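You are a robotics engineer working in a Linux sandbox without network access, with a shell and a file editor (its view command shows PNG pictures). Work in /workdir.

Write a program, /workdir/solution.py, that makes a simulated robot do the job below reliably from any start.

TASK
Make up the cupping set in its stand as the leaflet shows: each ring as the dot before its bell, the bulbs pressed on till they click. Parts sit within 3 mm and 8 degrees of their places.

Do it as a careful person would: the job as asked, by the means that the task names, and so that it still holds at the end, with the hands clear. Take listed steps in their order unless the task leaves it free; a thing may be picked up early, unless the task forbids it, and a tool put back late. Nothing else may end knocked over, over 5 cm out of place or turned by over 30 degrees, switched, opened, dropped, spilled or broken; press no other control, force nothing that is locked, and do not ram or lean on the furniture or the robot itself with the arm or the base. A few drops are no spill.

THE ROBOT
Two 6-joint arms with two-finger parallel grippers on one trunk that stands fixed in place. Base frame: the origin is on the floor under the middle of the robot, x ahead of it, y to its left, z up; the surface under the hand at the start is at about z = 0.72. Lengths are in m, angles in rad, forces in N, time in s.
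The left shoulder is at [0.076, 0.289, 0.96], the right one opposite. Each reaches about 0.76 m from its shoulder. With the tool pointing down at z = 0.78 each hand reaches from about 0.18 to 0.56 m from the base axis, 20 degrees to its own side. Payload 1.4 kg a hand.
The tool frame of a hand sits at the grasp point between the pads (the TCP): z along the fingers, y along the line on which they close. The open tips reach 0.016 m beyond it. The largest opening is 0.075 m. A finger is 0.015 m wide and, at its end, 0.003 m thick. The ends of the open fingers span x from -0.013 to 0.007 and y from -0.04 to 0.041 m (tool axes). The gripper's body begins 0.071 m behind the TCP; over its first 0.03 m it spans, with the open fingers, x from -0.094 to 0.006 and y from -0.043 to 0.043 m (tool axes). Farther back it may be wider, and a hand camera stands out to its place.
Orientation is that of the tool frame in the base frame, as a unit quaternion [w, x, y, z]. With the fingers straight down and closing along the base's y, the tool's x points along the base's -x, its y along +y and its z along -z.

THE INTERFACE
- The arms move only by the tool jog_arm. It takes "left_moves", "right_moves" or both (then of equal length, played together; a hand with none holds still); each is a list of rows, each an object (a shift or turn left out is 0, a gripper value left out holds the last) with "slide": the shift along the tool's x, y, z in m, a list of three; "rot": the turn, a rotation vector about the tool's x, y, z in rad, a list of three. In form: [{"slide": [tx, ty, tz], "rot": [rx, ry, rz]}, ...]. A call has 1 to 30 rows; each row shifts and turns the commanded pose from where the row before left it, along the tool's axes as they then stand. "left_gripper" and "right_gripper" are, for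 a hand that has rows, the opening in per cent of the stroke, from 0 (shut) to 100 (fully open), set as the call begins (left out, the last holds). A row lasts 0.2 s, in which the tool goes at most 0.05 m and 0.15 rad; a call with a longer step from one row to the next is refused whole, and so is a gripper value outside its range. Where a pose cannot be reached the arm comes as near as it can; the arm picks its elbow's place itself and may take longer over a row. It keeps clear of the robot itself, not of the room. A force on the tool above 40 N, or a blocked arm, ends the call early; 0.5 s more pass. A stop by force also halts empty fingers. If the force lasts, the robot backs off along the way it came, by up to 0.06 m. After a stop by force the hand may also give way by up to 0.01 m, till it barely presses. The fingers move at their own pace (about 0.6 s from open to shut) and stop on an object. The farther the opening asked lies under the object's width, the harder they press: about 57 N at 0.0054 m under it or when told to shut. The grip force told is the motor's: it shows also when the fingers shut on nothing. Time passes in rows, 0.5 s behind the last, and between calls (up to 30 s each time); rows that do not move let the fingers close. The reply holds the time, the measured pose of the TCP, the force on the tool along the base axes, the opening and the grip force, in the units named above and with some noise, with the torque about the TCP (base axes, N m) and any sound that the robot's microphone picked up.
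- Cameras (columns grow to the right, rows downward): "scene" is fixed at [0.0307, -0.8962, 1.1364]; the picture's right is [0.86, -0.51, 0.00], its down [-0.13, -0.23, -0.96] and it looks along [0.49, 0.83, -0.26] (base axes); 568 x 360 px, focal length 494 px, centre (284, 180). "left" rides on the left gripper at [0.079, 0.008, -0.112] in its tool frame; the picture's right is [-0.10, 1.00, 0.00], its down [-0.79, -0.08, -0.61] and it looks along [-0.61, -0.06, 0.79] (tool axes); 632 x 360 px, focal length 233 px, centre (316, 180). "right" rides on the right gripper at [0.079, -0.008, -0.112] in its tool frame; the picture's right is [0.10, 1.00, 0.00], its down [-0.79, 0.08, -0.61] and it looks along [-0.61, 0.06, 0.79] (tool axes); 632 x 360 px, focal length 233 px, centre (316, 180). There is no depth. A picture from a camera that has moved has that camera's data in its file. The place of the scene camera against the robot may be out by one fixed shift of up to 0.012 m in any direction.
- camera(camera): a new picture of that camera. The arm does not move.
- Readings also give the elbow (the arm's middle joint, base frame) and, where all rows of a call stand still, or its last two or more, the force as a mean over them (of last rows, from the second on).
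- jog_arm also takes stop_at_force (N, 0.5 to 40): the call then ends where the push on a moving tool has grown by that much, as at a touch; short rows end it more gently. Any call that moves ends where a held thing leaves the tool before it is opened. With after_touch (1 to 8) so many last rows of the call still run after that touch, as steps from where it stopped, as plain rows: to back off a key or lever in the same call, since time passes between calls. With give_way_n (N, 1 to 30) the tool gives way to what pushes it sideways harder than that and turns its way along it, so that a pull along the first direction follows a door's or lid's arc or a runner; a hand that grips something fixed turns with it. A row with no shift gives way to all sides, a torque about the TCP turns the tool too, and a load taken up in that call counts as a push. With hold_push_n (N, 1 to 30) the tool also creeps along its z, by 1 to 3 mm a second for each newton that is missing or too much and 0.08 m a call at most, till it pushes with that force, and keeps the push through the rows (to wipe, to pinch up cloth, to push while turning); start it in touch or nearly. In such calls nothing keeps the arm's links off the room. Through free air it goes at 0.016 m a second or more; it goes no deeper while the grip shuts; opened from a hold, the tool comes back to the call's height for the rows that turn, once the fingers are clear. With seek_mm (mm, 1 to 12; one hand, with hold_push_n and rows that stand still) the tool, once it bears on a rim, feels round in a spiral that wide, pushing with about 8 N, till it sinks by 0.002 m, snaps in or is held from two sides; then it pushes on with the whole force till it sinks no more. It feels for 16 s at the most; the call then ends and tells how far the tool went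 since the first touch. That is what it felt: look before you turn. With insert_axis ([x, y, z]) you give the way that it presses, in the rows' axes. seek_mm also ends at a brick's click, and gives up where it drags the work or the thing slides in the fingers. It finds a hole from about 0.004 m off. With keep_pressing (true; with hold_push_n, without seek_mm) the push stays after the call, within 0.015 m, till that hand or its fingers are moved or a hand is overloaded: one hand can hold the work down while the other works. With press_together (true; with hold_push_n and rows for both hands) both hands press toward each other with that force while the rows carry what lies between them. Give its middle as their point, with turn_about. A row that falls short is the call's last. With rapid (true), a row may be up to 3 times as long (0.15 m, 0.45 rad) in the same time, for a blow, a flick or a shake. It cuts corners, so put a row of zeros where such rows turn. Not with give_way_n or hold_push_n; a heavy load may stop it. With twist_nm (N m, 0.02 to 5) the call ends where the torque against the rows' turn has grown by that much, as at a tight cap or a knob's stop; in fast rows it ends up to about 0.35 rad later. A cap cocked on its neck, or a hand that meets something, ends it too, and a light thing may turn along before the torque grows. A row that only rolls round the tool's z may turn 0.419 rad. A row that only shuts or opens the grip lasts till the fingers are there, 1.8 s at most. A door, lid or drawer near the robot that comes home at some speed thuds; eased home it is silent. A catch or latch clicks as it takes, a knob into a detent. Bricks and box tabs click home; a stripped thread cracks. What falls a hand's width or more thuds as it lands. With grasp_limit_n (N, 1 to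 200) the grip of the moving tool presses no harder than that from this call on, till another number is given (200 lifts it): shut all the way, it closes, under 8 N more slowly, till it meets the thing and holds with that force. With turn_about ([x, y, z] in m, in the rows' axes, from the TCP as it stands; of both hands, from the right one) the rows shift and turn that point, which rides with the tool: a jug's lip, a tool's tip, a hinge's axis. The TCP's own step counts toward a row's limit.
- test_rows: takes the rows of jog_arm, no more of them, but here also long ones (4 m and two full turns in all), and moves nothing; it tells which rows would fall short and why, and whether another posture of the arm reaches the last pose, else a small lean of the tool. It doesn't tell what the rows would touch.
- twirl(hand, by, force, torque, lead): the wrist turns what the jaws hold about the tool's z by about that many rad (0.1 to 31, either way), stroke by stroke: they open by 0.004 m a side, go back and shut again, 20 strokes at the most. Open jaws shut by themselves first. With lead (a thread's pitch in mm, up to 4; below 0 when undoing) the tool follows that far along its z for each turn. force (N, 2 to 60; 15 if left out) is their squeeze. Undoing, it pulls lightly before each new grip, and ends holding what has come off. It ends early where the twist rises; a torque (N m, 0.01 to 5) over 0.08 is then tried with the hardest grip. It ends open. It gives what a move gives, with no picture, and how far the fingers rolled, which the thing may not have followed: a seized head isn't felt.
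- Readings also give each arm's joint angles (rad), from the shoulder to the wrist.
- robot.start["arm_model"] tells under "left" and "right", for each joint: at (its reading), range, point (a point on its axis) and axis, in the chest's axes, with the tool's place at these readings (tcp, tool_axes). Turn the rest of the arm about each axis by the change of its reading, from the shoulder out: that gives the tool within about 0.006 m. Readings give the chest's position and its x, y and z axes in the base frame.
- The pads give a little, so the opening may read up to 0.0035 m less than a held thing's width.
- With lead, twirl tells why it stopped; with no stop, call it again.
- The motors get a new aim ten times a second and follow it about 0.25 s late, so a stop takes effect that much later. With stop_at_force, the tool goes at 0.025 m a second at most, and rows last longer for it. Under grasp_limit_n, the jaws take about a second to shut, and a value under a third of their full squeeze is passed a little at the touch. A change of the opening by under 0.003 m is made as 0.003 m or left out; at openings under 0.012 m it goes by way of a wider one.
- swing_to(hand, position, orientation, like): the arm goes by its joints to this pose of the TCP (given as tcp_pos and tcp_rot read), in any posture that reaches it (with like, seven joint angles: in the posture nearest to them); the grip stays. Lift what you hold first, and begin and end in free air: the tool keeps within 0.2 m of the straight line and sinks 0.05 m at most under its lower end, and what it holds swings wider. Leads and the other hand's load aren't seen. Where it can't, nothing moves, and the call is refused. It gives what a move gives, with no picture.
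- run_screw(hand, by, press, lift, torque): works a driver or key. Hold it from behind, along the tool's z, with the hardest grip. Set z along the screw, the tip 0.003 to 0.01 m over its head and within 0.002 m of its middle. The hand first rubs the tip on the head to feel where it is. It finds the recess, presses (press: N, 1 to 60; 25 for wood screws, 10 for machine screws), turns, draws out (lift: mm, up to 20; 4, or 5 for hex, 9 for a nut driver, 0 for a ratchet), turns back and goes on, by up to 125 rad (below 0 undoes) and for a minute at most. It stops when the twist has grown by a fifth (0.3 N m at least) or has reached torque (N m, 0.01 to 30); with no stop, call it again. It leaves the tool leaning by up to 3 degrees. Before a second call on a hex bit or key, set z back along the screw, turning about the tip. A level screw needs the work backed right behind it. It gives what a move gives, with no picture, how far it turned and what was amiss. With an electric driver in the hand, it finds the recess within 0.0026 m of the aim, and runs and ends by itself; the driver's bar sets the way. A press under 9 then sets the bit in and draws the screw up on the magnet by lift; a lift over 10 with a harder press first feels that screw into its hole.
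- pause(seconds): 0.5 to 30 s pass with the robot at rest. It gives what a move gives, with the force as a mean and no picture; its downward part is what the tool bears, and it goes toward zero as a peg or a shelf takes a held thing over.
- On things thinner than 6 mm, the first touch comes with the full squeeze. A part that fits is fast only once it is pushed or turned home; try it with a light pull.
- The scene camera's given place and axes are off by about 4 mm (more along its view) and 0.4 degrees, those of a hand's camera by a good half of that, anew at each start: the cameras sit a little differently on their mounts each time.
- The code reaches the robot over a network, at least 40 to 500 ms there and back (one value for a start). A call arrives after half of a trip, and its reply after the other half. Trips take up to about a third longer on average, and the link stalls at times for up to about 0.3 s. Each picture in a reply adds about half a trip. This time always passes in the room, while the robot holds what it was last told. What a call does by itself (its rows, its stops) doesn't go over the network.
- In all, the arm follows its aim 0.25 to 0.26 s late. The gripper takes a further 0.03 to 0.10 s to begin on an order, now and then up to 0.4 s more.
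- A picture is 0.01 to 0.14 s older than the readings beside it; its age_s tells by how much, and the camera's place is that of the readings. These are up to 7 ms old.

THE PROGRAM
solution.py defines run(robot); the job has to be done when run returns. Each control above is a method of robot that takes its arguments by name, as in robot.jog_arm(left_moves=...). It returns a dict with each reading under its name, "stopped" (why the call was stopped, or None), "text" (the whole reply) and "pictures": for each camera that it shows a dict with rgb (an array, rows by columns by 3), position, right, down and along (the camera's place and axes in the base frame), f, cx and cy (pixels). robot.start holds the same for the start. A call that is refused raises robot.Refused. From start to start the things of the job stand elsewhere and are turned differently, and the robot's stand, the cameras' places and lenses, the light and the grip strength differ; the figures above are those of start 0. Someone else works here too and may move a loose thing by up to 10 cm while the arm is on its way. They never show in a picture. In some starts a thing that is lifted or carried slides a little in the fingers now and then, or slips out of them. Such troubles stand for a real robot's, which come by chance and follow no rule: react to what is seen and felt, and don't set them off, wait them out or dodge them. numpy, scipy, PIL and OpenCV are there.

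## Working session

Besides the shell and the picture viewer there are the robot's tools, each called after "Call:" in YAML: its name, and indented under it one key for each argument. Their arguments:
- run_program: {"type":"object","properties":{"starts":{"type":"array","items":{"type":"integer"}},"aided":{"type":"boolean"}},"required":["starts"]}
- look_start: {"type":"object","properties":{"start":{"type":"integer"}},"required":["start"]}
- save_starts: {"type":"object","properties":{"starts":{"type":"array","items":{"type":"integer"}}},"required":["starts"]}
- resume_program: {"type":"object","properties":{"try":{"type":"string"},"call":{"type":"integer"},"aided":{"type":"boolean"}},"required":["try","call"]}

Start 0 reads:
time: 0.0
left_tcp_pos: [0.3222, 0.0858, 0.952]
left_tcp_rot: [0.001, 0.001, 1.0, -0.002]
left_contact_force: [-0.2, -0.1, -0.5]
left_wrist_torque: [-0.01, -0.01, -0.01]
left_width: 0.075
left_grip_force: 0.0
left_joint angles: [0.609, 0.393, 0.0, 1.463, 1.281, 1.567, 0.607]
left_elbow: [0.1591, 0.2309, 1.204]
right_tcp_pos: [0.2882, -0.1693, 0.9882]
right_tcp_rot: [0.001, 0.001, 1.0, 0.003]
right_contact_force: [0.4, -0.6, -0.1]
right_wrist_torque: [0.0, -0.01, 0.03]
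right_width: 0.075
right_grip_force: 0.1
right_joint angles: [0.445, 0.11, 0.0, 1.676, 1.353, 1.567, 0.447]
right_elbow: [0.1039, -0.279, 1.2221]
chest position: [0.0001, 0.0002, 0.9601]
chest axes: [[1.0, 0.0, 0.0], [0.0, 1.0, 0.0], [0.0, 0.0, 1.0]]
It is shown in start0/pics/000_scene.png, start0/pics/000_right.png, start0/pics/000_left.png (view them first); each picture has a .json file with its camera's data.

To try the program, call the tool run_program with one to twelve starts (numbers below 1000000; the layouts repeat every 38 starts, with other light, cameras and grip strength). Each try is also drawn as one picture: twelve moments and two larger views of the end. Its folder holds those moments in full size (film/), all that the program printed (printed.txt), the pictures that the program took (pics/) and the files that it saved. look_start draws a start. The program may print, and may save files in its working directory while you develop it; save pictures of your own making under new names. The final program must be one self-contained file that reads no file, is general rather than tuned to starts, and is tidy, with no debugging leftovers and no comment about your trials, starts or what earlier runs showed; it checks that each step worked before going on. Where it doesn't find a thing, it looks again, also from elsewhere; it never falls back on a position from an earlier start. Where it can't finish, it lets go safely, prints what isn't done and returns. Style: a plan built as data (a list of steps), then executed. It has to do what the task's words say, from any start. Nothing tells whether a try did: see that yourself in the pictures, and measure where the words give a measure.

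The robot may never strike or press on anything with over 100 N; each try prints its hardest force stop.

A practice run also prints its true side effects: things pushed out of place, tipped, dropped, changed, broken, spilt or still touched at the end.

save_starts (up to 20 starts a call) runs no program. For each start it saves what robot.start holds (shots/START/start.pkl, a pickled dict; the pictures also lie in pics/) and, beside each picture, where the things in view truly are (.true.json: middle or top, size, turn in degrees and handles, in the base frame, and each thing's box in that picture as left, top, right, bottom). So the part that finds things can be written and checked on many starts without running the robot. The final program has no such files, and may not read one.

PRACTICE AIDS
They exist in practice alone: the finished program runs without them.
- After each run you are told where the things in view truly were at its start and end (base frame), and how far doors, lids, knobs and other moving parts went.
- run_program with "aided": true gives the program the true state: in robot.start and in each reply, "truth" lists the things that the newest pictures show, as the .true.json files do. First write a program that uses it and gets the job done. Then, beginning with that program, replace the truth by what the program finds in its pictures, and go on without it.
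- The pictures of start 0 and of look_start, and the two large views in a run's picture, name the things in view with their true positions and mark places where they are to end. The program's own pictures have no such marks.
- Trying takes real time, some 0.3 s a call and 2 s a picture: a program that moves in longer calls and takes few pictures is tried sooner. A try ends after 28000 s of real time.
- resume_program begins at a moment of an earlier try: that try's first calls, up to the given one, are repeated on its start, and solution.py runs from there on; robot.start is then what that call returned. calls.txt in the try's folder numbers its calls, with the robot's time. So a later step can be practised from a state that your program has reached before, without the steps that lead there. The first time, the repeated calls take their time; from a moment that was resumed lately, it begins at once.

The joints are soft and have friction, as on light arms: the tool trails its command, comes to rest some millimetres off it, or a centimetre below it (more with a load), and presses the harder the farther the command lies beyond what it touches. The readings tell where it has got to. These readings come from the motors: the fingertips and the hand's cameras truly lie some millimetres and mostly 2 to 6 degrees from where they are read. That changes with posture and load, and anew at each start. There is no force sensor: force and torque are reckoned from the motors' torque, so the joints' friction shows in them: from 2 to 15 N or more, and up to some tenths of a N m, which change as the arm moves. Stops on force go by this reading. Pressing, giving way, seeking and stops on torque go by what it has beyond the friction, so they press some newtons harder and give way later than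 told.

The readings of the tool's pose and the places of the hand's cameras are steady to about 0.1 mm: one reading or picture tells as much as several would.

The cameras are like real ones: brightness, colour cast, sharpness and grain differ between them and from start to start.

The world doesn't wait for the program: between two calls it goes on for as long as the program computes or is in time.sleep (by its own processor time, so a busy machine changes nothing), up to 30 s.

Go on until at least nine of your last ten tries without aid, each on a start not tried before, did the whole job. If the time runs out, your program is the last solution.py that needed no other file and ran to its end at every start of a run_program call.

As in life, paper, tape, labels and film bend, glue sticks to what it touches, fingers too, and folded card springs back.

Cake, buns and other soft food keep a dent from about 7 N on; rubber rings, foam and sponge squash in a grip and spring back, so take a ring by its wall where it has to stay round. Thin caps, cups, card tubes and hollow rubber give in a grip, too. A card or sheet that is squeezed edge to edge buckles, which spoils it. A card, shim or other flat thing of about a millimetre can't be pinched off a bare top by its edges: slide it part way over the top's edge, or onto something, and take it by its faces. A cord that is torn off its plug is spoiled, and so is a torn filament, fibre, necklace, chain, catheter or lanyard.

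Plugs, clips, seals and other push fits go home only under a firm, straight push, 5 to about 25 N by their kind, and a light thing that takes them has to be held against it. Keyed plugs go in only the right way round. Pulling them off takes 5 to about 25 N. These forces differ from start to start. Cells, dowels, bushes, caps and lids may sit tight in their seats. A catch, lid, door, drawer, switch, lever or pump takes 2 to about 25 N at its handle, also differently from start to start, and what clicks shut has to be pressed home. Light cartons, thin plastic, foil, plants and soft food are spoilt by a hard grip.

```bash
cd /workdir; ls -laR . | head -50; cat start0/pics/*.json; nproc; free -g
```

```text
.:
total 16
drwxr-xr-x  4 agent agent 4096 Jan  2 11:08 .
drwxr-xr-x 22 root  root  4096 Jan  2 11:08 ..
drwxr-xr-x  2 agent agent 4096 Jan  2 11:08 pics
drwxr-xr-x  3 agent agent 4096 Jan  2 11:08 start0

./pics:
total 8
drwxr-xr-x 2 agent agent 4096 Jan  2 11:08 .
drwxr-xr-x 4 agent agent 4096 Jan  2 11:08 ..

./start0:
total 12
drwxr-xr-x 3 agent agent 4096 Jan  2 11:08 .
drwxr-xr-x 4 agent agent 4096 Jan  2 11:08 ..
drwxr-xr-x 2 agent agent 4096 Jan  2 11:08 pics

./start0/pics:
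total 1012
drwxr-xr-x 2 agent agent   4096 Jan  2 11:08 .
drwxr-xr-x 3 agent agent   4096 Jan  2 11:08 ..
-rw-r--r-- 1 agent agent    197 Jan  1  1970 000_left.json
-rw-r--r-- 1 agent agent 354561 Jan  1  1970 000_left.png
-rw-r--r-- 1 agent agent    198 Jan  1  1970 000_right.json
-rw-r--r-- 1 agent agent 309618 Jan  1  1970 000_right.png
-rw-r--r-- 1 agent agent    196 Jan  1  1970 000_scene.json
-rw-r--r-- 1 agent agent 348055 Jan  1  1970 000_scene.png
{"position": [0.243, 0.094, 1.0644], "right": [0.1002, 0.995, -0.0056], "down": [0.7861, -0.0758, 0.6135], "along": [0.6099, -0.0659, -0.7897], "f": 233.3, "cx": 316.0, "cy": 180.0, "age_s": 0.081}{"position": [0.209, -0.1775, 1.0999], "right": [-0.0951, 0.9955, 0.0036], "down": [0.7861, 0.0728, 0.6139], "along": [0.6108, 0.0612, -0.7894], "f": 233.3, "cx": 316.0, "cy": 180.0, "age_s": 0.081}{"position": [0.0307, -0.8962, 1.1364], "right": [0.8613, -0.5081, 0.0], "down": [-0.1333, -0.226, -0.965], "along": [0.4903, 0.8311, -0.2624], "f": 494.5, "cx": 284.0, "cy": 180.0, "age_s": 0.08}2
               total        used        free      shared  buff/cache   available
Mem:               3           0           3           0           0           3
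Swap:              0           0           0
```

View /workdir/start0/pics/000_scene.png

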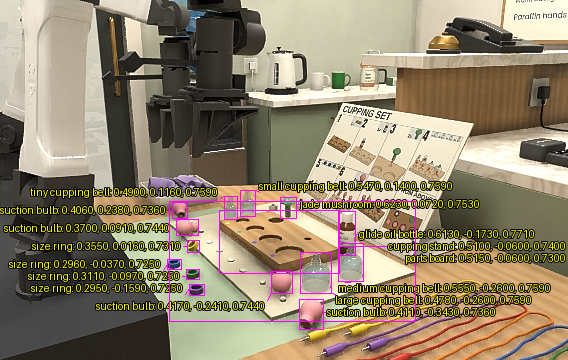

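View /workdir/start0/pics/000_right.png

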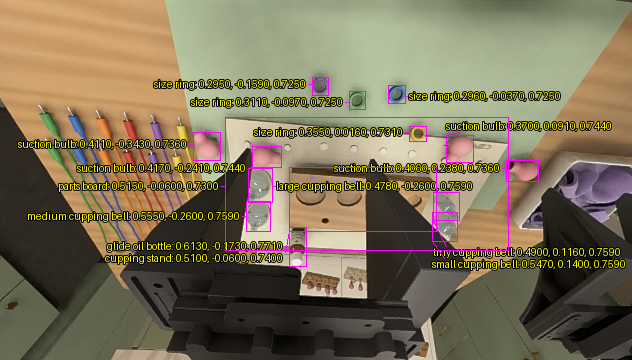

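View /workdir/start0/pics/000_left.png

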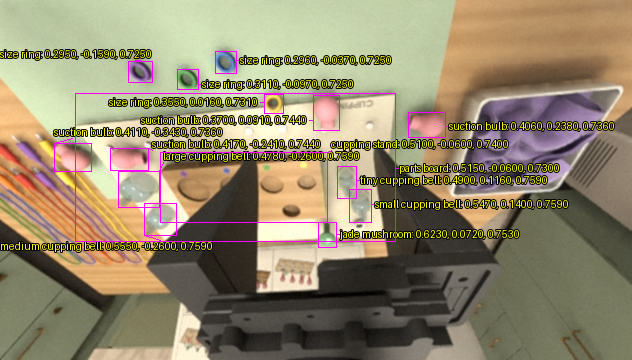

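Call:
save_starts:
  starts: [0,1,2,3,4,5,6,7,8,9,10,11,12,13,14,15,16,17,18,19]

```text
shots/0: start.pkl, pics/000_scene.true.json, pics/000_right.true.json, pics/000_left.true.json
shots/1: start.pkl, pics/000_scene.true.json, pics/000_right.true.json, pics/000_left.true.json
shots/2: start.pkl, pics/000_scene.true.json, pics/000_right.true.json, pics/000_left.true.json
shots/3: start.pkl, pics/000_scene.true.json, pics/000_right.true.json, pics/000_left.true.json
shots/4: start.pkl, pics/000_scene.true.json, pics/000_right.true.json, pics/000_left.true.json
shots/5: start.pkl, pics/000_scene.true.json, pics/000_right.true.json, pics/000_left.true.json
shots/6: start.pkl, pics/000_scene.true.json, pics/000_right.true.json, pics/000_left.true.json
shots/7: start.pkl, pics/000_scene.true.json, pics/000_right.true.json, pics/000_left.true.json
shots/8: start.pkl, pics/000_scene.true.json, pics/000_right.true.json, pics/000_left.true.json
shots/9: start.pkl, pics/000_scene.true.json, pics/000_right.true.json, pics/000_left.true.json
shots/10: start.pkl, pics/000_scene.true.json, pics/000_right.true.json, pics/000_left.true.json
shots/11: start.pkl, pics/000_scene.true.json, pics/000_right.true.json, pics/000_left.true.json
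shots/12: start.pkl, pics/000_scene.true.json, pics/000_right.true.json, pics/000_left.true.json
shots/13: start.pkl, pics/000_scene.true.json, pics/000_right.true.json, pics/000_left.true.json
shots/14: start.pkl, pics/000_scene.true.json, pics/000_right.true.json, pics/000_left.true.json
shots/15: start.pkl, pics/000_scene.true.json, pics/000_right.true.json, pics/000_left.true.json
shots/16: start.pkl, pics/000_scene.true.json, pics/000_right.true.json, pics/000_left.true.json
shots/17: start.pkl, pics/000_scene.true.json, pics/000_right.true.json, pics/000_left.true.json
shots/18: start.pkl, pics/000_scene.true.json, pics/000_right.true.json, pics/000_left.true.json
shots/19: start.pkl, pics/000_scene.true.json, pics/000_right.true.json, pics/000_left.true.json
```

Call:
look_start:
  start: 1

```text
time: 0.0
left_tcp_pos: [0.3615, 0.1589, 0.9511]
left_tcp_rot: [0.0, 0.001, 1.0, 0.003]
left_contact_force: [-0.1, -0.6, 0.3]
left_wrist_torque: [0.03, 0.01, 0.0]
left_width: 0.075
left_grip_force: 0.1
left_joint angles: [0.389, 0.396, 0.0, 1.463, 1.285, 1.576, 0.389]
left_elbow: [0.173, 0.254, 1.204]
right_tcp_pos: [0.3258, -0.0742, 0.9509]
right_tcp_rot: [0.002, -0.001, 1.0, -0.001]
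right_contact_force: [0.6, 0.2, 0.0]
right_wrist_torque: [-0.01, 0.0, -0.03]
right_width: 0.075
right_grip_force: 0.1
right_joint angles: [0.63, 0.433, 0.0, 1.41, 1.297, 1.574, 0.63]
right_elbow: [0.165, -0.2229, 1.2001]
chest position: [-0.0, 0.0, 0.9599]
chest axes: [[1.0, 0.0, 0.0], [0.0, 1.0, 0.0], [0.0, 0.0, 1.0]]
pictures: runs/002_start1/pics/000_scene.png, runs/002_start1/pics/000_right.png, runs/002_start1/pics/000_left.png
```

```bash
cd /workdir; ls shots/0/pics; cat shots/0/pics/000_scene.true.json; echo; python3 -c "
import pickle
s=pickle.load(open('shots/0/start.pkl','rb'))
for k,v in s.items():
    if k!='pictures': print(k,':',v)
for k,v in s['pictures'].items(): print(k,{a:(b if a!='rgb' else b.shape) for a,b in v.items()})
"; python3 -V; pip list 2>/dev/null
```

```text
000_left.json
000_left.png
000_left.true.json
000_right.json
000_right.png
000_right.true.json
000_scene.json
000_scene.png
000_scene.true.json
{"time_s": 0.0, "things": [{"name": "tiny cupping bell", "centre": [0.49, 0.116, 0.759], "size": [0.03, 0.03, 0.062], "yaw": -70.0, "tilt": 0, "foot_top_z": [0.728, 0.789], "box": [224, 196, 237, 219]}, {"name": "size ring", "centre": [0.355, 0.016, 0.731], "size": [0.025, 0.025, 0.01], "yaw": 131.0, "tilt": 33, "foot_top_z": [0.717, 0.745], "box": [187, 240, 199, 252]}, {"name": "small cupping bell", "centre": [0.547, 0.14, 0.759], "size": [0.038, 0.038, 0.062], "yaw": -90.0, "tilt": 0, "foot_top_z": [0.728, 0.789], "box": [240, 190, 255, 216]}, {"name": "size ring", "centre": [0.311, -0.097, 0.725], "size": [0.025, 0.025, 0.01], "yaw": 90.0, "tilt": 0, "foot_top_z": [0.72, 0.73], "box": [186, 269, 199, 279]}, {"name": "medium cupping bell", "centre": [0.555, -0.26, 0.759], "size": [0.046, 0.046, 0.062], "yaw": -90.0, "tilt": 0, "foot_top_z":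 [0.728, 0.789], "box": [338, 243, 363, 281]}, {"name": "size ring", "centre": [0.296, -0.037, 0.725], "size": [0.025, 0.025, 0.01], "yaw": 108.0, "tilt": 0, "foot_top_z": [0.72, 0.73], "box": [167, 259, 181, 269]}, {"name": "large cupping bell", "centre": [0.478, -0.26, 0.759], "size": [0.054, 0.054, 0.062], "yaw": -90.0, "tilt": 0, "foot_top_z": [0.728, 0.789], "box": [300, 252, 331, 293]}, {"name": "size ring", "centre": [0.295, -0.159, 0.725], "size": [0.025, 0.025, 0.01], "yaw": 162.0, "tilt": 0, "foot_top_z": [0.72, 0.73], "box": [189, 284, 204, 295]}, {"name": "glide oil bottle", "centre": [0.613, -0.173, 0.771], "size": [0.033, 0.033, 0.086], "yaw": -79.0, "tilt": 0, "foot_top_z": [0.728, 0.814], "box": [338, 211, 355, 255]}, {"name": "jade mushroom", "centre": [0.623, 0.072, 0.753], "size": [0.038, 0.038, 0.05], "yaw": -147.0, "tilt": 0, "foot_top_z": [0.728, 0.778], "box": [280, 197, 296, 218]}, {"name": "suction bulb", "centre": [0.406, 0.238, 0.736], "size": [0.036, 0.036, 0.047], "yaw": -102.0, "tilt": 75, "foot_top_z": [0.713, 0.759], "box": [172, 202, 187, 218]}, {"name": "suction bulb", "centre": [0.37, 0.091, 0.744], "size": [0.036, 0.036, 0.047], "yaw": 2.0, "tilt": 75, "foot_top_z": [0.721, 0.767], "box": [176, 219, 198, 235]}, {"name": "suction bulb", "centre": [0.417, -0.241, 0.744], "size": [0.036, 0.036, 0.047], "yaw": 77.0, "tilt": 75, "foot_top_z": [0.721, 0.767], "box": [271, 271, 292, 293]}, {"name": "suction bulb", "centre": [0.411, -0.343, 0.736], "size": [0.036, 0.036, 0.047], "yaw": -145.0, "tilt": 75, "foot_top_z": [0.713, 0.759], "box": [299, 299, 323, 329]}, {"name": "cupping stand", "centre": [0.51, -0.06, 0.74], "size": [0.27, 0.136, 0.024], "yaw": -90.0, "tilt": 0, "foot_top_z": [0.728, 0.752], "box": [219, 210, 339, 273]}, {"name": "parts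 board", "centre": [0.515, -0.06, 0.73], "size": [0.5, 0.31, 0.02], "yaw": -90.0, "tilt": 0, "foot_top_z": [0.72, 0.74], "box": [169, 201, 415, 321]}]}
stopped : None
text : time: 0.0
left_tcp_pos: [0.3222, 0.0858, 0.952]
left_tcp_rot: [0.001, 0.001, 1.0, -0.002]
left_contact_force: [-0.2, -0.1, -0.5]
left_wrist_torque: [-0.01, -0.01, -0.01]
left_width: 0.075
left_grip_force: 0.0
left_joint angles: [0.609, 0.393, 0.0, 1.463, 1.281, 1.567, 0.607]
left_elbow: [0.1591, 0.2309, 1.204]
right_tcp_pos: [0.2882, -0.1693, 0.9882]
right_tcp_rot: [0.001, 0.001, 1.0, 0.003]
right_contact_force: [0.4, -0.6, -0.1]
right_wrist_torque: [0.0, -0.01, 0.03]
right_width: 0.075
right_grip_force: 0.1
right_joint angles: [0.445, 0.11, 0.0, 1.676, 1.353, 1.567, 0.447]
right_elbow: [0.1039, -0.279, 1.2221]
chest position: [0.0001, 0.0002, 0.9601]
chest axes: [[1.0, 0.0, 0.0], [0.0, 1.0, 0.0], [0.0, 0.0, 1.0]]
time : 0.0
left_tcp_pos : [0.3222, 0.0858, 0.952]
left_tcp_rot : [0.001, 0.001, 1.0, -0.002]
left_contact_force : [-0.2, -0.1, -0.5]
left_wrist_torque : [-0.01, -0.01, -0.01]
left_width : 0.075
left_grip_force : 0.0
left_joint angles : [0.609, 0.393, 0.0, 1.463, 1.281, 1.567, 0.607]
left_elbow : [0.1591, 0.2309, 1.204]
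right_tcp_pos : [0.2882, -0.1693, 0.9882]
right_tcp_rot : [0.001, 0.001, 1.0, 0.003]
right_contact_force : [0.4, -0.6, -0.1]
right_wrist_torque : [0.0, -0.01, 0.03]
right_width : 0.075
right_grip_force : 0.1
right_joint angles : [0.445, 0.11, 0.0, 1.676, 1.353, 1.567, 0.447]
right_elbow : [0.1039, -0.279, 1.2221]
chest position : [0.0001, 0.0002, 0.9601]
chest axes : [[1.0, 0.0, 0.0], [0.0, 1.0, 0.0], [0.0, 0.0, 1.0]]
arm_model : {'left': {'at': [0.60964, 0.39322, 0.0, 1.46328, 1.2816, 1.56765, 0.60703], 'range': [[-2.58309, 3.01942], [-1.53589, 2.05949], [0.0, 0.0], [0.03491, 3.05433], [-1.53589, 1.53589], [0.03491, 3.10669], [-2.05949, 2.05949]], 'point': [[0.06, 0.3, -0.0409], [0.0764, 0.2885, 0.0], [0.0764, 0.2885, 0.0], [0.1593, 0.2306, 0.2438], [0.3659, 0.0863, 0.2323], [0.3985, 0.0636, 0.1585], [0.3662, 0.086, 0.123]], 'axis': [[0.0, 0.0, -1.0], [0.5726, 0.8199, 0.0], [0.0, 0.0, 0.0], [0.5726, 0.8199, 0.0], [0.5726, 0.8199, 0.0], [0.8198, -0.5726, 0.0034], [-0.001, 0.0045, 1.0]], 'slides': [False, False, False, False, False, False, False], 'tcp': [0.3223, 0.0856, -0.008], 'tool_axes': [[-1.0, 0.0026, -0.001], [0.0026, 1.0, -0.0045], [0.001, -0.0045, -1.0]]}, 'right': {'at': [0.44488, 0.10996, 0.0, 1.67639, 1.35193, 1.56678, 0.4475], 'range': [[-2.58309, 3.01942], [-1.53589, 2.05949], [0.0, 0.0], [0.03491, 3.05433], [-1.53589, 1.53589], [0.03491, 3.10669], [-2.05949, 2.05949]], 'point': [[0.06, -0.3, -0.0409], [0.078, -0.2914, 0.0], [0.078, -0.2914, 0.0], [0.1042, -0.2789, 0.2624], [0.3318, -0.1704, 0.2686], [0.3677, -0.1533, 0.1948], [0.3321, -0.1701, 0.1593]], 'axis': [[0.0, 0.0, 1.0], [-0.4304, 0.9026, 0.0], [0.0, 0.0, 0.0], [-0.4304, 0.9026, 0.0], [-0.4304, 0.9026, 0.0], [-0.9026, -0.4304, -0.0034], [0.0014, 0.0051, -1.0]], 'slides': [False, False, False, False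, False, False, False], 'tcp': [0.2883, -0.1693, 0.0283], 'tool_axes': [[-1.0, 0.0026, -0.0013], [0.0026, 1.0, 0.0051], [0.0014, 0.0051, -1.0]]}}
scene {'position': array([ 0.0307, -0.8962,  1.1364]), 'right': array([ 0.8613, -0.5081,  0.    ]), 'down': array([-0.1333, -0.226 , -0.965 ]), 'along': array([ 0.4903,  0.8311, -0.2624]), 'f': 494.5, 'cx': 284.0, 'cy': 180.0, 'age_s': 0.08, 'rgb': (360, 568, 3)}
right {'position': array([ 0.209 , -0.1775,  1.0999]), 'right': array([-0.0951,  0.9955,  0.0036]), 'down': array([0.7861, 0.0728, 0.6139]), 'along': array([ 0.6108,  0.0612, -0.7894]), 'f': 233.3, 'cx': 316.0, 'cy': 180.0, 'age_s': 0.081, 'rgb': (360, 632, 3)}
left {'position': array([0.243 , 0.094 , 1.0644]), 'right': array([ 0.1002,  0.995 , -0.0056]), 'down': array([ 0.7861, -0.0758,  0.6135]), 'along': array([ 0.6099, -0.0659, -0.7897]), 'f': 233.3, 'cx': 316.0, 'cy': 180.0, 'age_s': 0.081, 'rgb': (360, 632, 3)}
Python 3.13.15
```

View /workdir/runs/002_start1/pics/000_scene.png

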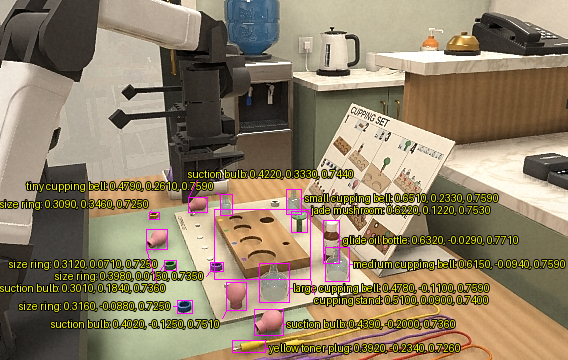

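```bash
cd /workdir; mkdir -p tmp; cat > up.py <<'E'
import sys,cv2
f=sys.argv[1]; out=sys.argv[2]; s=float(sys.argv[3]) if len(sys.argv)>3 else 2
im=cv2.imread(f)
if len(sys.argv)>4:
    a=list(map(int,sys.argv[4:8])); im=im[a[1]:a[3],a[0]:a[2]]
cv2.imwrite(out,cv2.resize(im,None,fx=s,fy=s,interpolation=cv2.INTER_CUBIC))
E
python3 up.py shots/0/pics/000_scene.png tmp/a.png 4 150 90 490 340
python3 up.py shots/0/pics/000_right.png tmp/b.png 4 180 60 560 320
python3 -c "
import numpy, scipy, cv2, PIL; print(numpy.__version__, scipy.__version__, cv2.__version__)"; python3 -c "import matplotlib"; python3 -c "import mujoco"; python3 -c "import sklearn"; python3 -c "import torch"; which gcc g++ cc
```

```text
2.3.5 1.16.1 4.12.0Traceback (most recent call last):
  File "<string>", line 1, in <module>
    import matplotlib
ModuleNotFoundError: No module named 'matplotlib'
Traceback (most recent call last):
  File "<string>", line 1, in <module>
    import sklearn
ModuleNotFoundError: No module named 'sklearn'
Traceback (most recent call last):
  File "<string>", line 1, in <module>
    import torch
ModuleNotFoundError: No module named 'torch'
which: no gcc in (/usr/local/sbin:/usr/local/bin:/usr/sbin:/usr/bin:/sbin:/bin)
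which: no g++ in (/usr/local/sbin:/usr/local/bin:/usr/sbin:/usr/bin:/sbin:/bin)
which: no cc in (/usr/local/sbin:/usr/local/bin:/usr/sbin:/usr/bin:/sbin:/bin)
```

View /workdir/tmp/a.png

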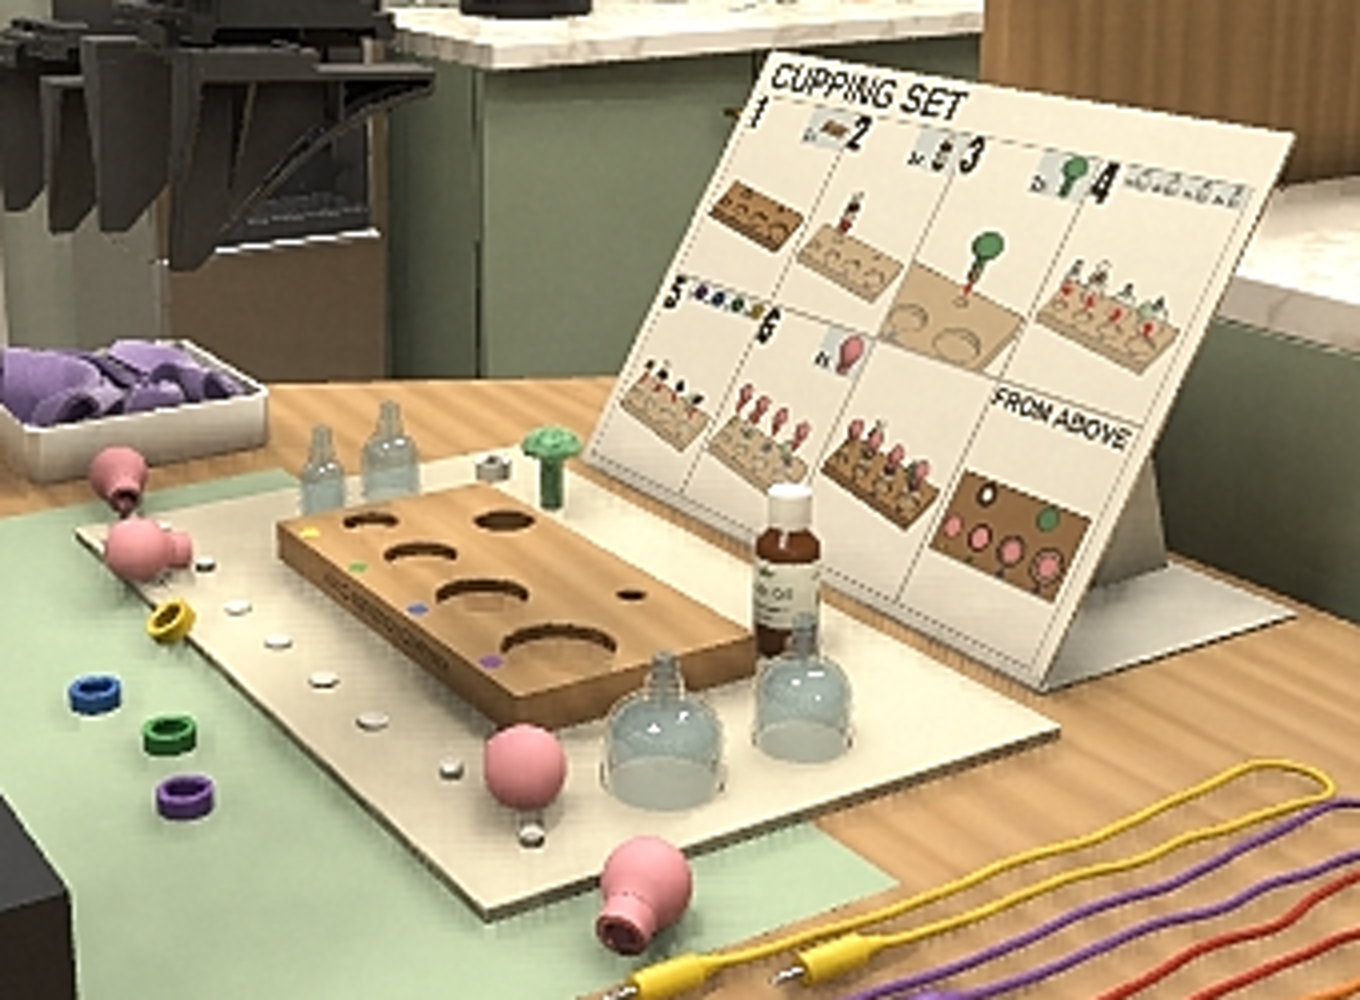

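View /workdir/tmp/b.png

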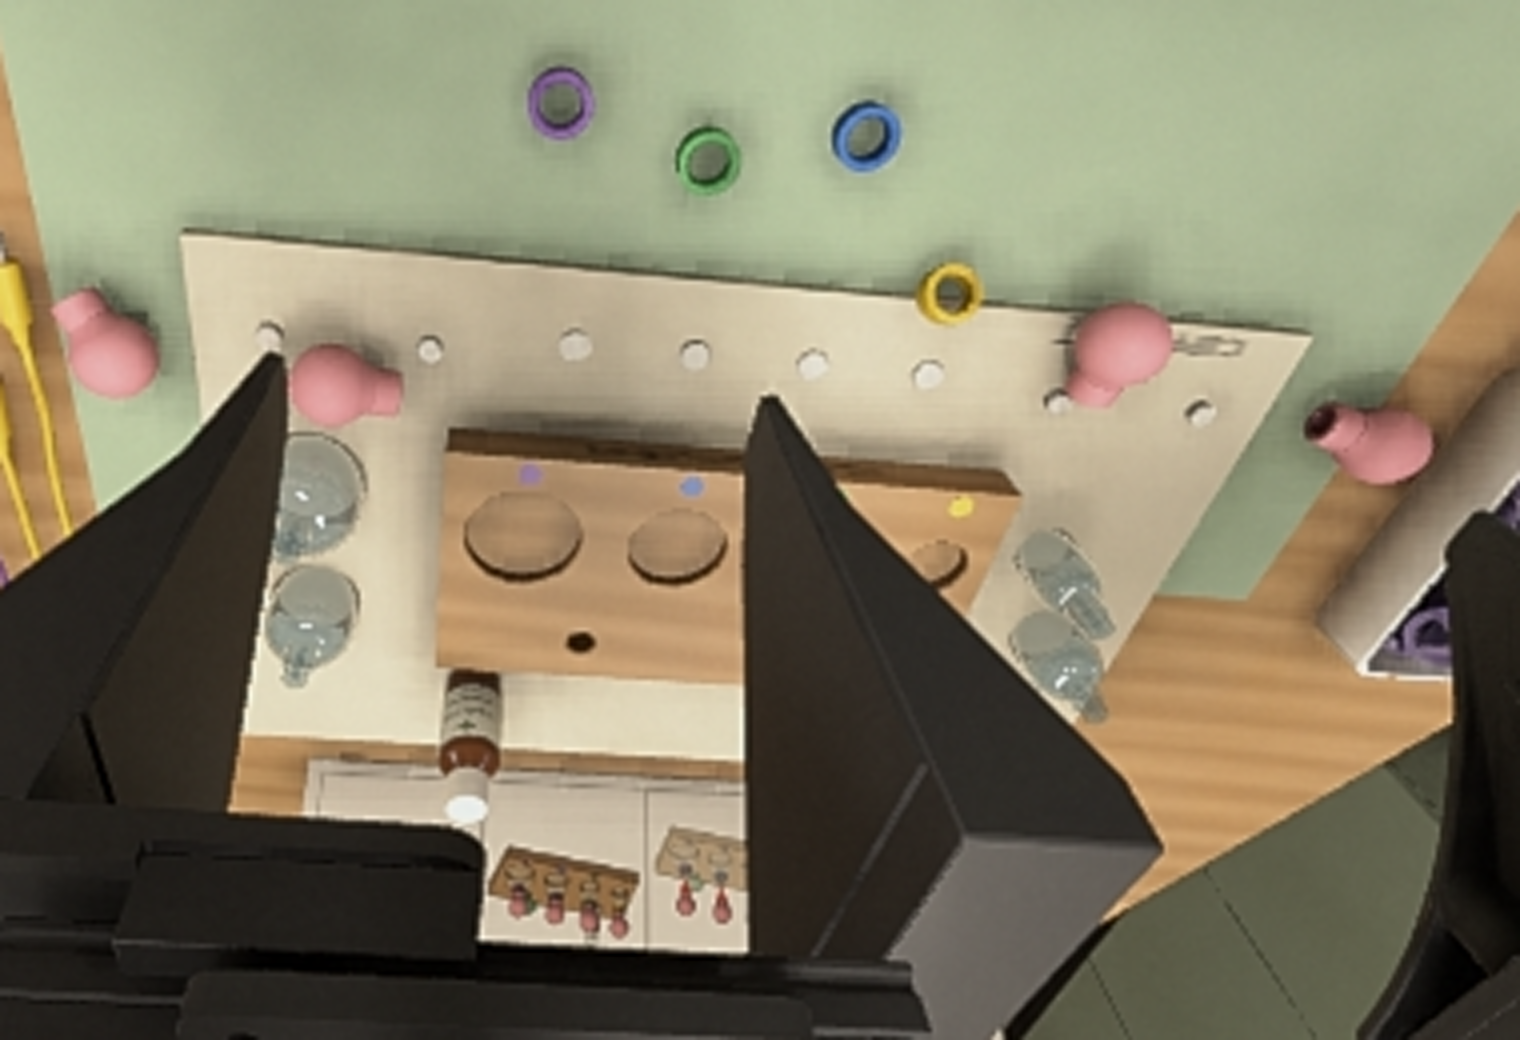

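```bash
cd /workdir; cat > lay.py <<'E'
import json,glob,sys,pickle
for s in map(int,sys.argv[1:]):
    T={}
    for c in ['scene','left','right']:
        for t in json.load(open(f'shots/{s}/pics/000_{c}.true.json'))['things']:
            T[(t['name'],tuple(t['centre']))]=t
    st=pickle.load(open(f'shots/{s}/start.pkl','rb'))
    print('==',s,st['left_tcp_pos'],st['right_tcp_pos'],st['pictures']['scene']['position'],st['pictures']['scene']['f'],st['pictures']['left']['f'])
    by={}
    for (n,c),t in sorted(T.items()):
        by.setdefault(n,[]).append('(%d,%d,%d y%d t%d)'%(c[0]*1000,c[1]*1000,c[2]*1000,t['yaw'],t['tilt']))
    print('; '.join(n.replace(' cupping bell','').replace('suction ','').replace('size ','')+''.join(v) for n,v in by.items()))
E
python3 lay.py $(seq 0 19)
python3 - <<'E'
import cv2,numpy as np
ims=[cv2.imread(f'/workdir/shots/{s}/pics/000_scene.png') for s in range(1,13)]
cv2.imwrite('/workdir/tmp/a.png',np.vstack([np.hstack(ims[i*3:i*3+3]) for i in range(4)]))
E
```

```text
== 0 [0.3222, 0.0858, 0.952] [0.2882, -0.1693, 0.9882] [ 0.0307 -0.8962  1.1364] 494.5 233.3
cupping stand(510,-60,740 y-90 t0); glide oil bottle(613,-173,771 y-79 t0); jade mushroom(623,72,753 y-147 t0); large(478,-260,759 y-90 t0); medium(555,-260,759 y-90 t0); parts board(515,-60,730 y-90 t0); ring(295,-159,725 y162 t0)(296,-37,725 y108 t0)(311,-97,725 y90 t0)(355,16,731 y131 t33); small(547,140,759 y-90 t0); bulb(370,91,744 y2 t75)(406,238,736 y-102 t75)(411,-343,736 y-145 t75)(417,-241,744 y77 t75); tiny(490,116,759 y-70 t0)
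== 1 [0.3615, 0.1589, 0.9511] [0.3258, -0.0742, 0.9509] [ 0.2177 -0.8571  1.2311] 492.8 233.3
cupping stand(510,90,740 y-90 t0); glide oil bottle(632,-29,771 y38 t0); jade mushroom(622,122,753 y100 t0); large(478,-110,759 y-90 t0); medium(615,-94,759 y-85 t0); ring(309,346,725 y-172 t0)(312,71,725 y20 t0)(316,-88,725 y-29 t0)(398,15,735 y-162 t8); small(651,233,759 y157 t0); bulb(301,184,736 y-148 t75)(402,-125,751 y-90 t0)(422,333,744 y-172 t75)(439,-200,736 y-172 t75); tiny(479,261,759 y134 t0); yellow toner plug(392,-234,726 y90 t90)
== 2 [0.3146, 0.5365, 0.9526] [0.2682, -0.4514, 0.997] [ 0.0865 -0.7535  1.9593] 405.3 233.3Traceback (most recent call last):
  File "/workdir/lay.py", line 11, in <module>
    by.setdefault(n,[]).append('(%d,%d,%d y%d t%d)'%(c[0]*1000,c[1]*1000,c[2]*1000,t['yaw'],t['tilt']))
                                                                                   ~^^^^^^^
KeyError: 'yaw'
```

View /workdir/tmp/a.png

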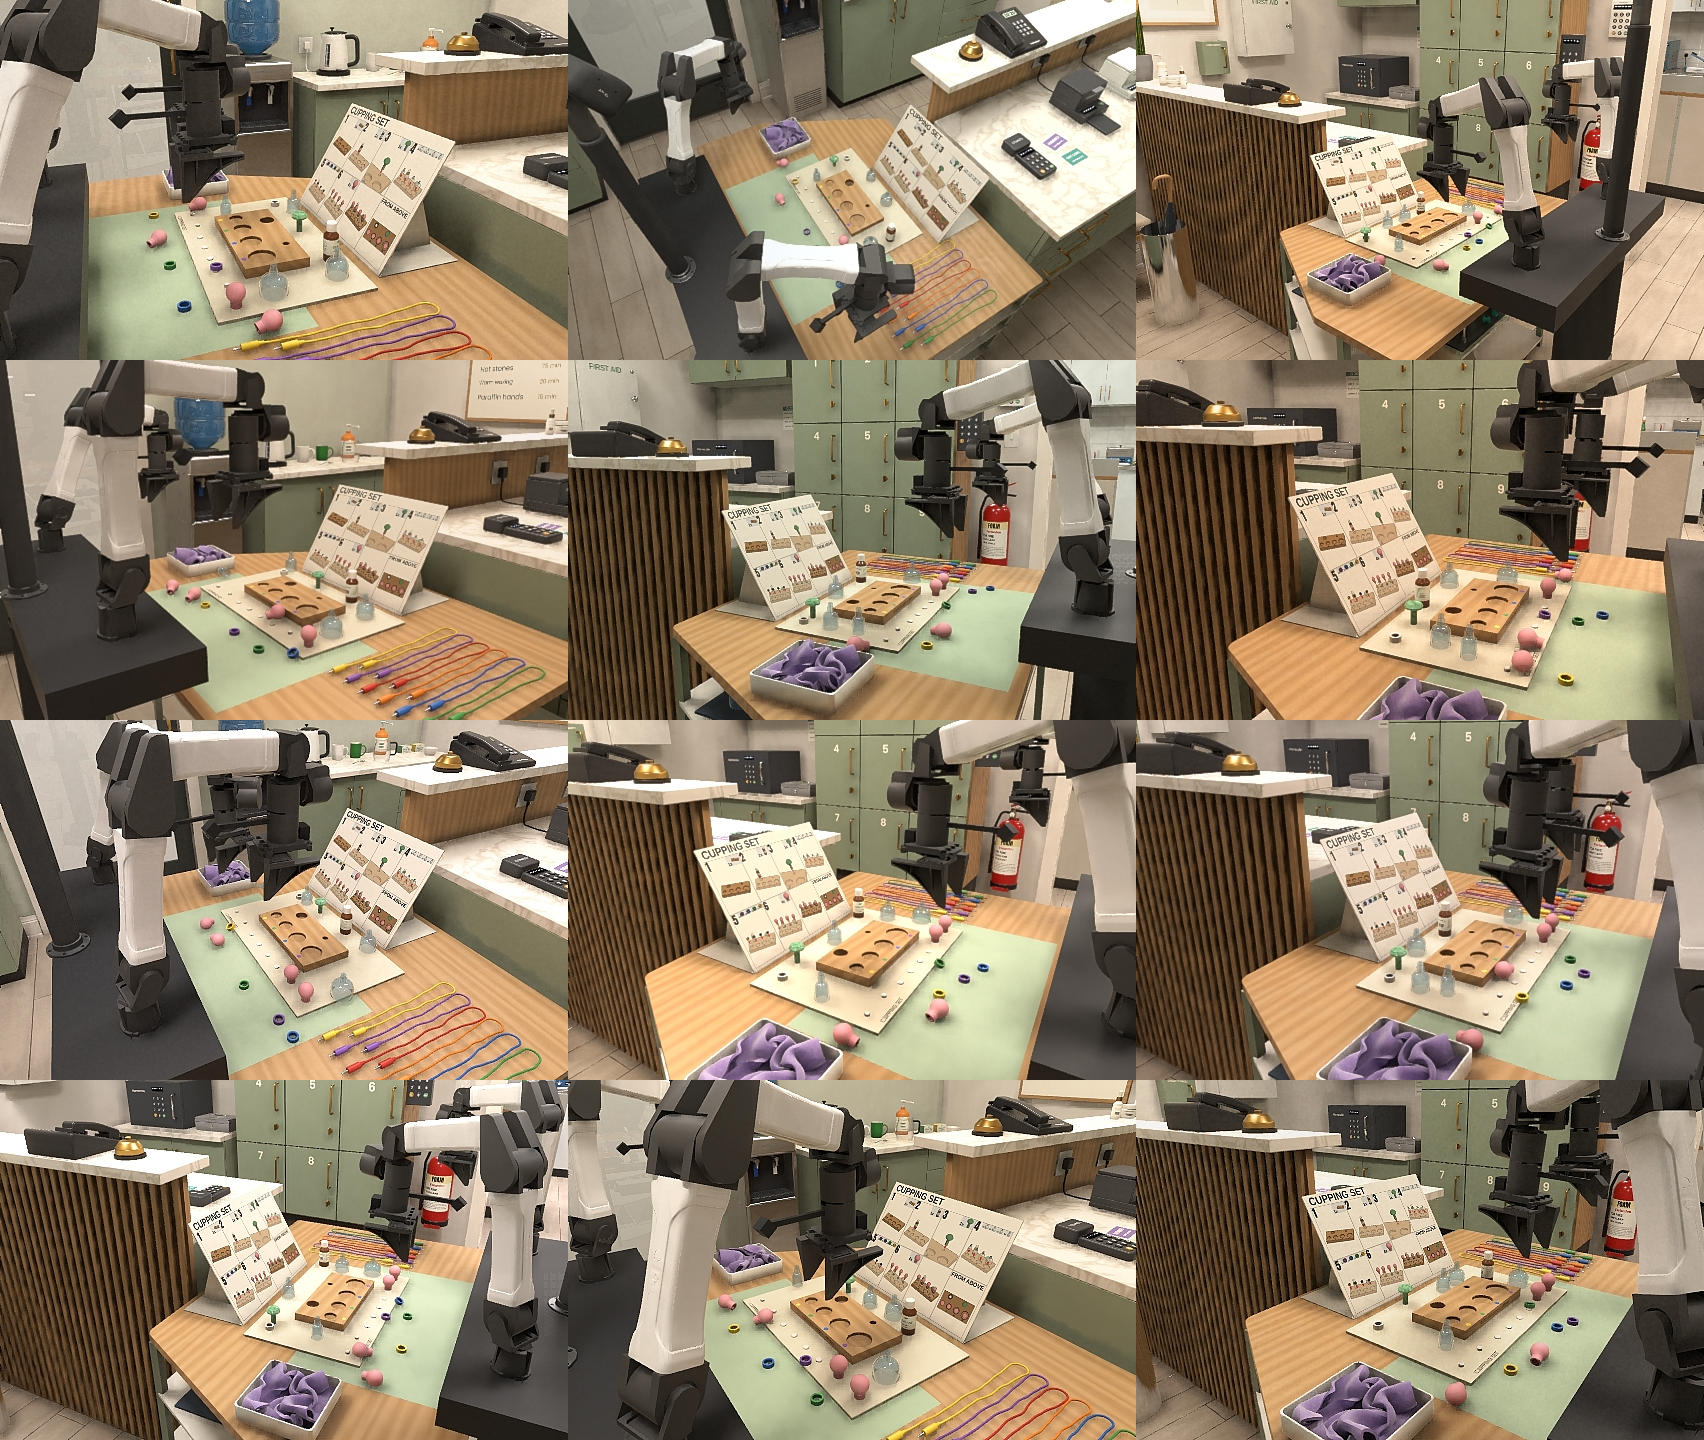

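Call:
save_starts:
  starts: [20,21,22,23,24,25,26,27,28,29,30,31,32,33,34,35,36,37,38,39]

```text
shots/20: start.pkl, pics/000_scene.true.json, pics/000_right.true.json, pics/000_left.true.json
shots/21: start.pkl, pics/000_scene.true.json, pics/000_right.true.json, pics/000_left.true.json
shots/22: start.pkl, pics/000_scene.true.json, pics/000_right.true.json, pics/000_left.true.json
shots/23: start.pkl, pics/000_scene.true.json, pics/000_right.true.json, pics/000_left.true.json
shots/24: start.pkl, pics/000_scene.true.json, pics/000_right.true.json, pics/000_left.true.json
shots/25: start.pkl, pics/000_scene.true.json, pics/000_right.true.json, pics/000_left.true.json
shots/26: start.pkl, pics/000_scene.true.json, pics/000_right.true.json, pics/000_left.true.json
shots/27: start.pkl, pics/000_scene.true.json, pics/000_right.true.json, pics/000_left.true.json
shots/28: start.pkl, pics/000_scene.true.json, pics/000_right.true.json, pics/000_left.true.json
shots/29: start.pkl, pics/000_scene.true.json, pics/000_right.true.json, pics/000_left.true.json
shots/30: start.pkl, pics/000_scene.true.json, pics/000_right.true.json, pics/000_left.true.json
shots/31: start.pkl, pics/000_scene.true.json, pics/000_right.true.json, pics/000_left.true.json
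shots/32: start.pkl, pics/000_scene.true.json, pics/000_right.true.json, pics/000_left.true.json
shots/33: start.pkl, pics/000_scene.true.json, pics/000_right.true.json, pics/000_left.true.json
shots/34: start.pkl, pics/000_scene.true.json, pics/000_right.true.json, pics/000_left.true.json
shots/35: start.pkl, pics/000_scene.true.json, pics/000_right.true.json, pics/000_left.true.json
shots/36: start.pkl, pics/000_scene.true.json, pics/000_right.true.json, pics/000_left.true.json
shots/37: start.pkl, pics/000_scene.true.json, pics/000_right.true.json, pics/000_left.true.json
shots/38: start.pkl, pics/000_scene.true.json, pics/000_right.true.json, pics/000_left.true.json
shots/39: start.pkl, pics/000_scene.true.json, pics/000_right.true.json, pics/000_left.true.json
```

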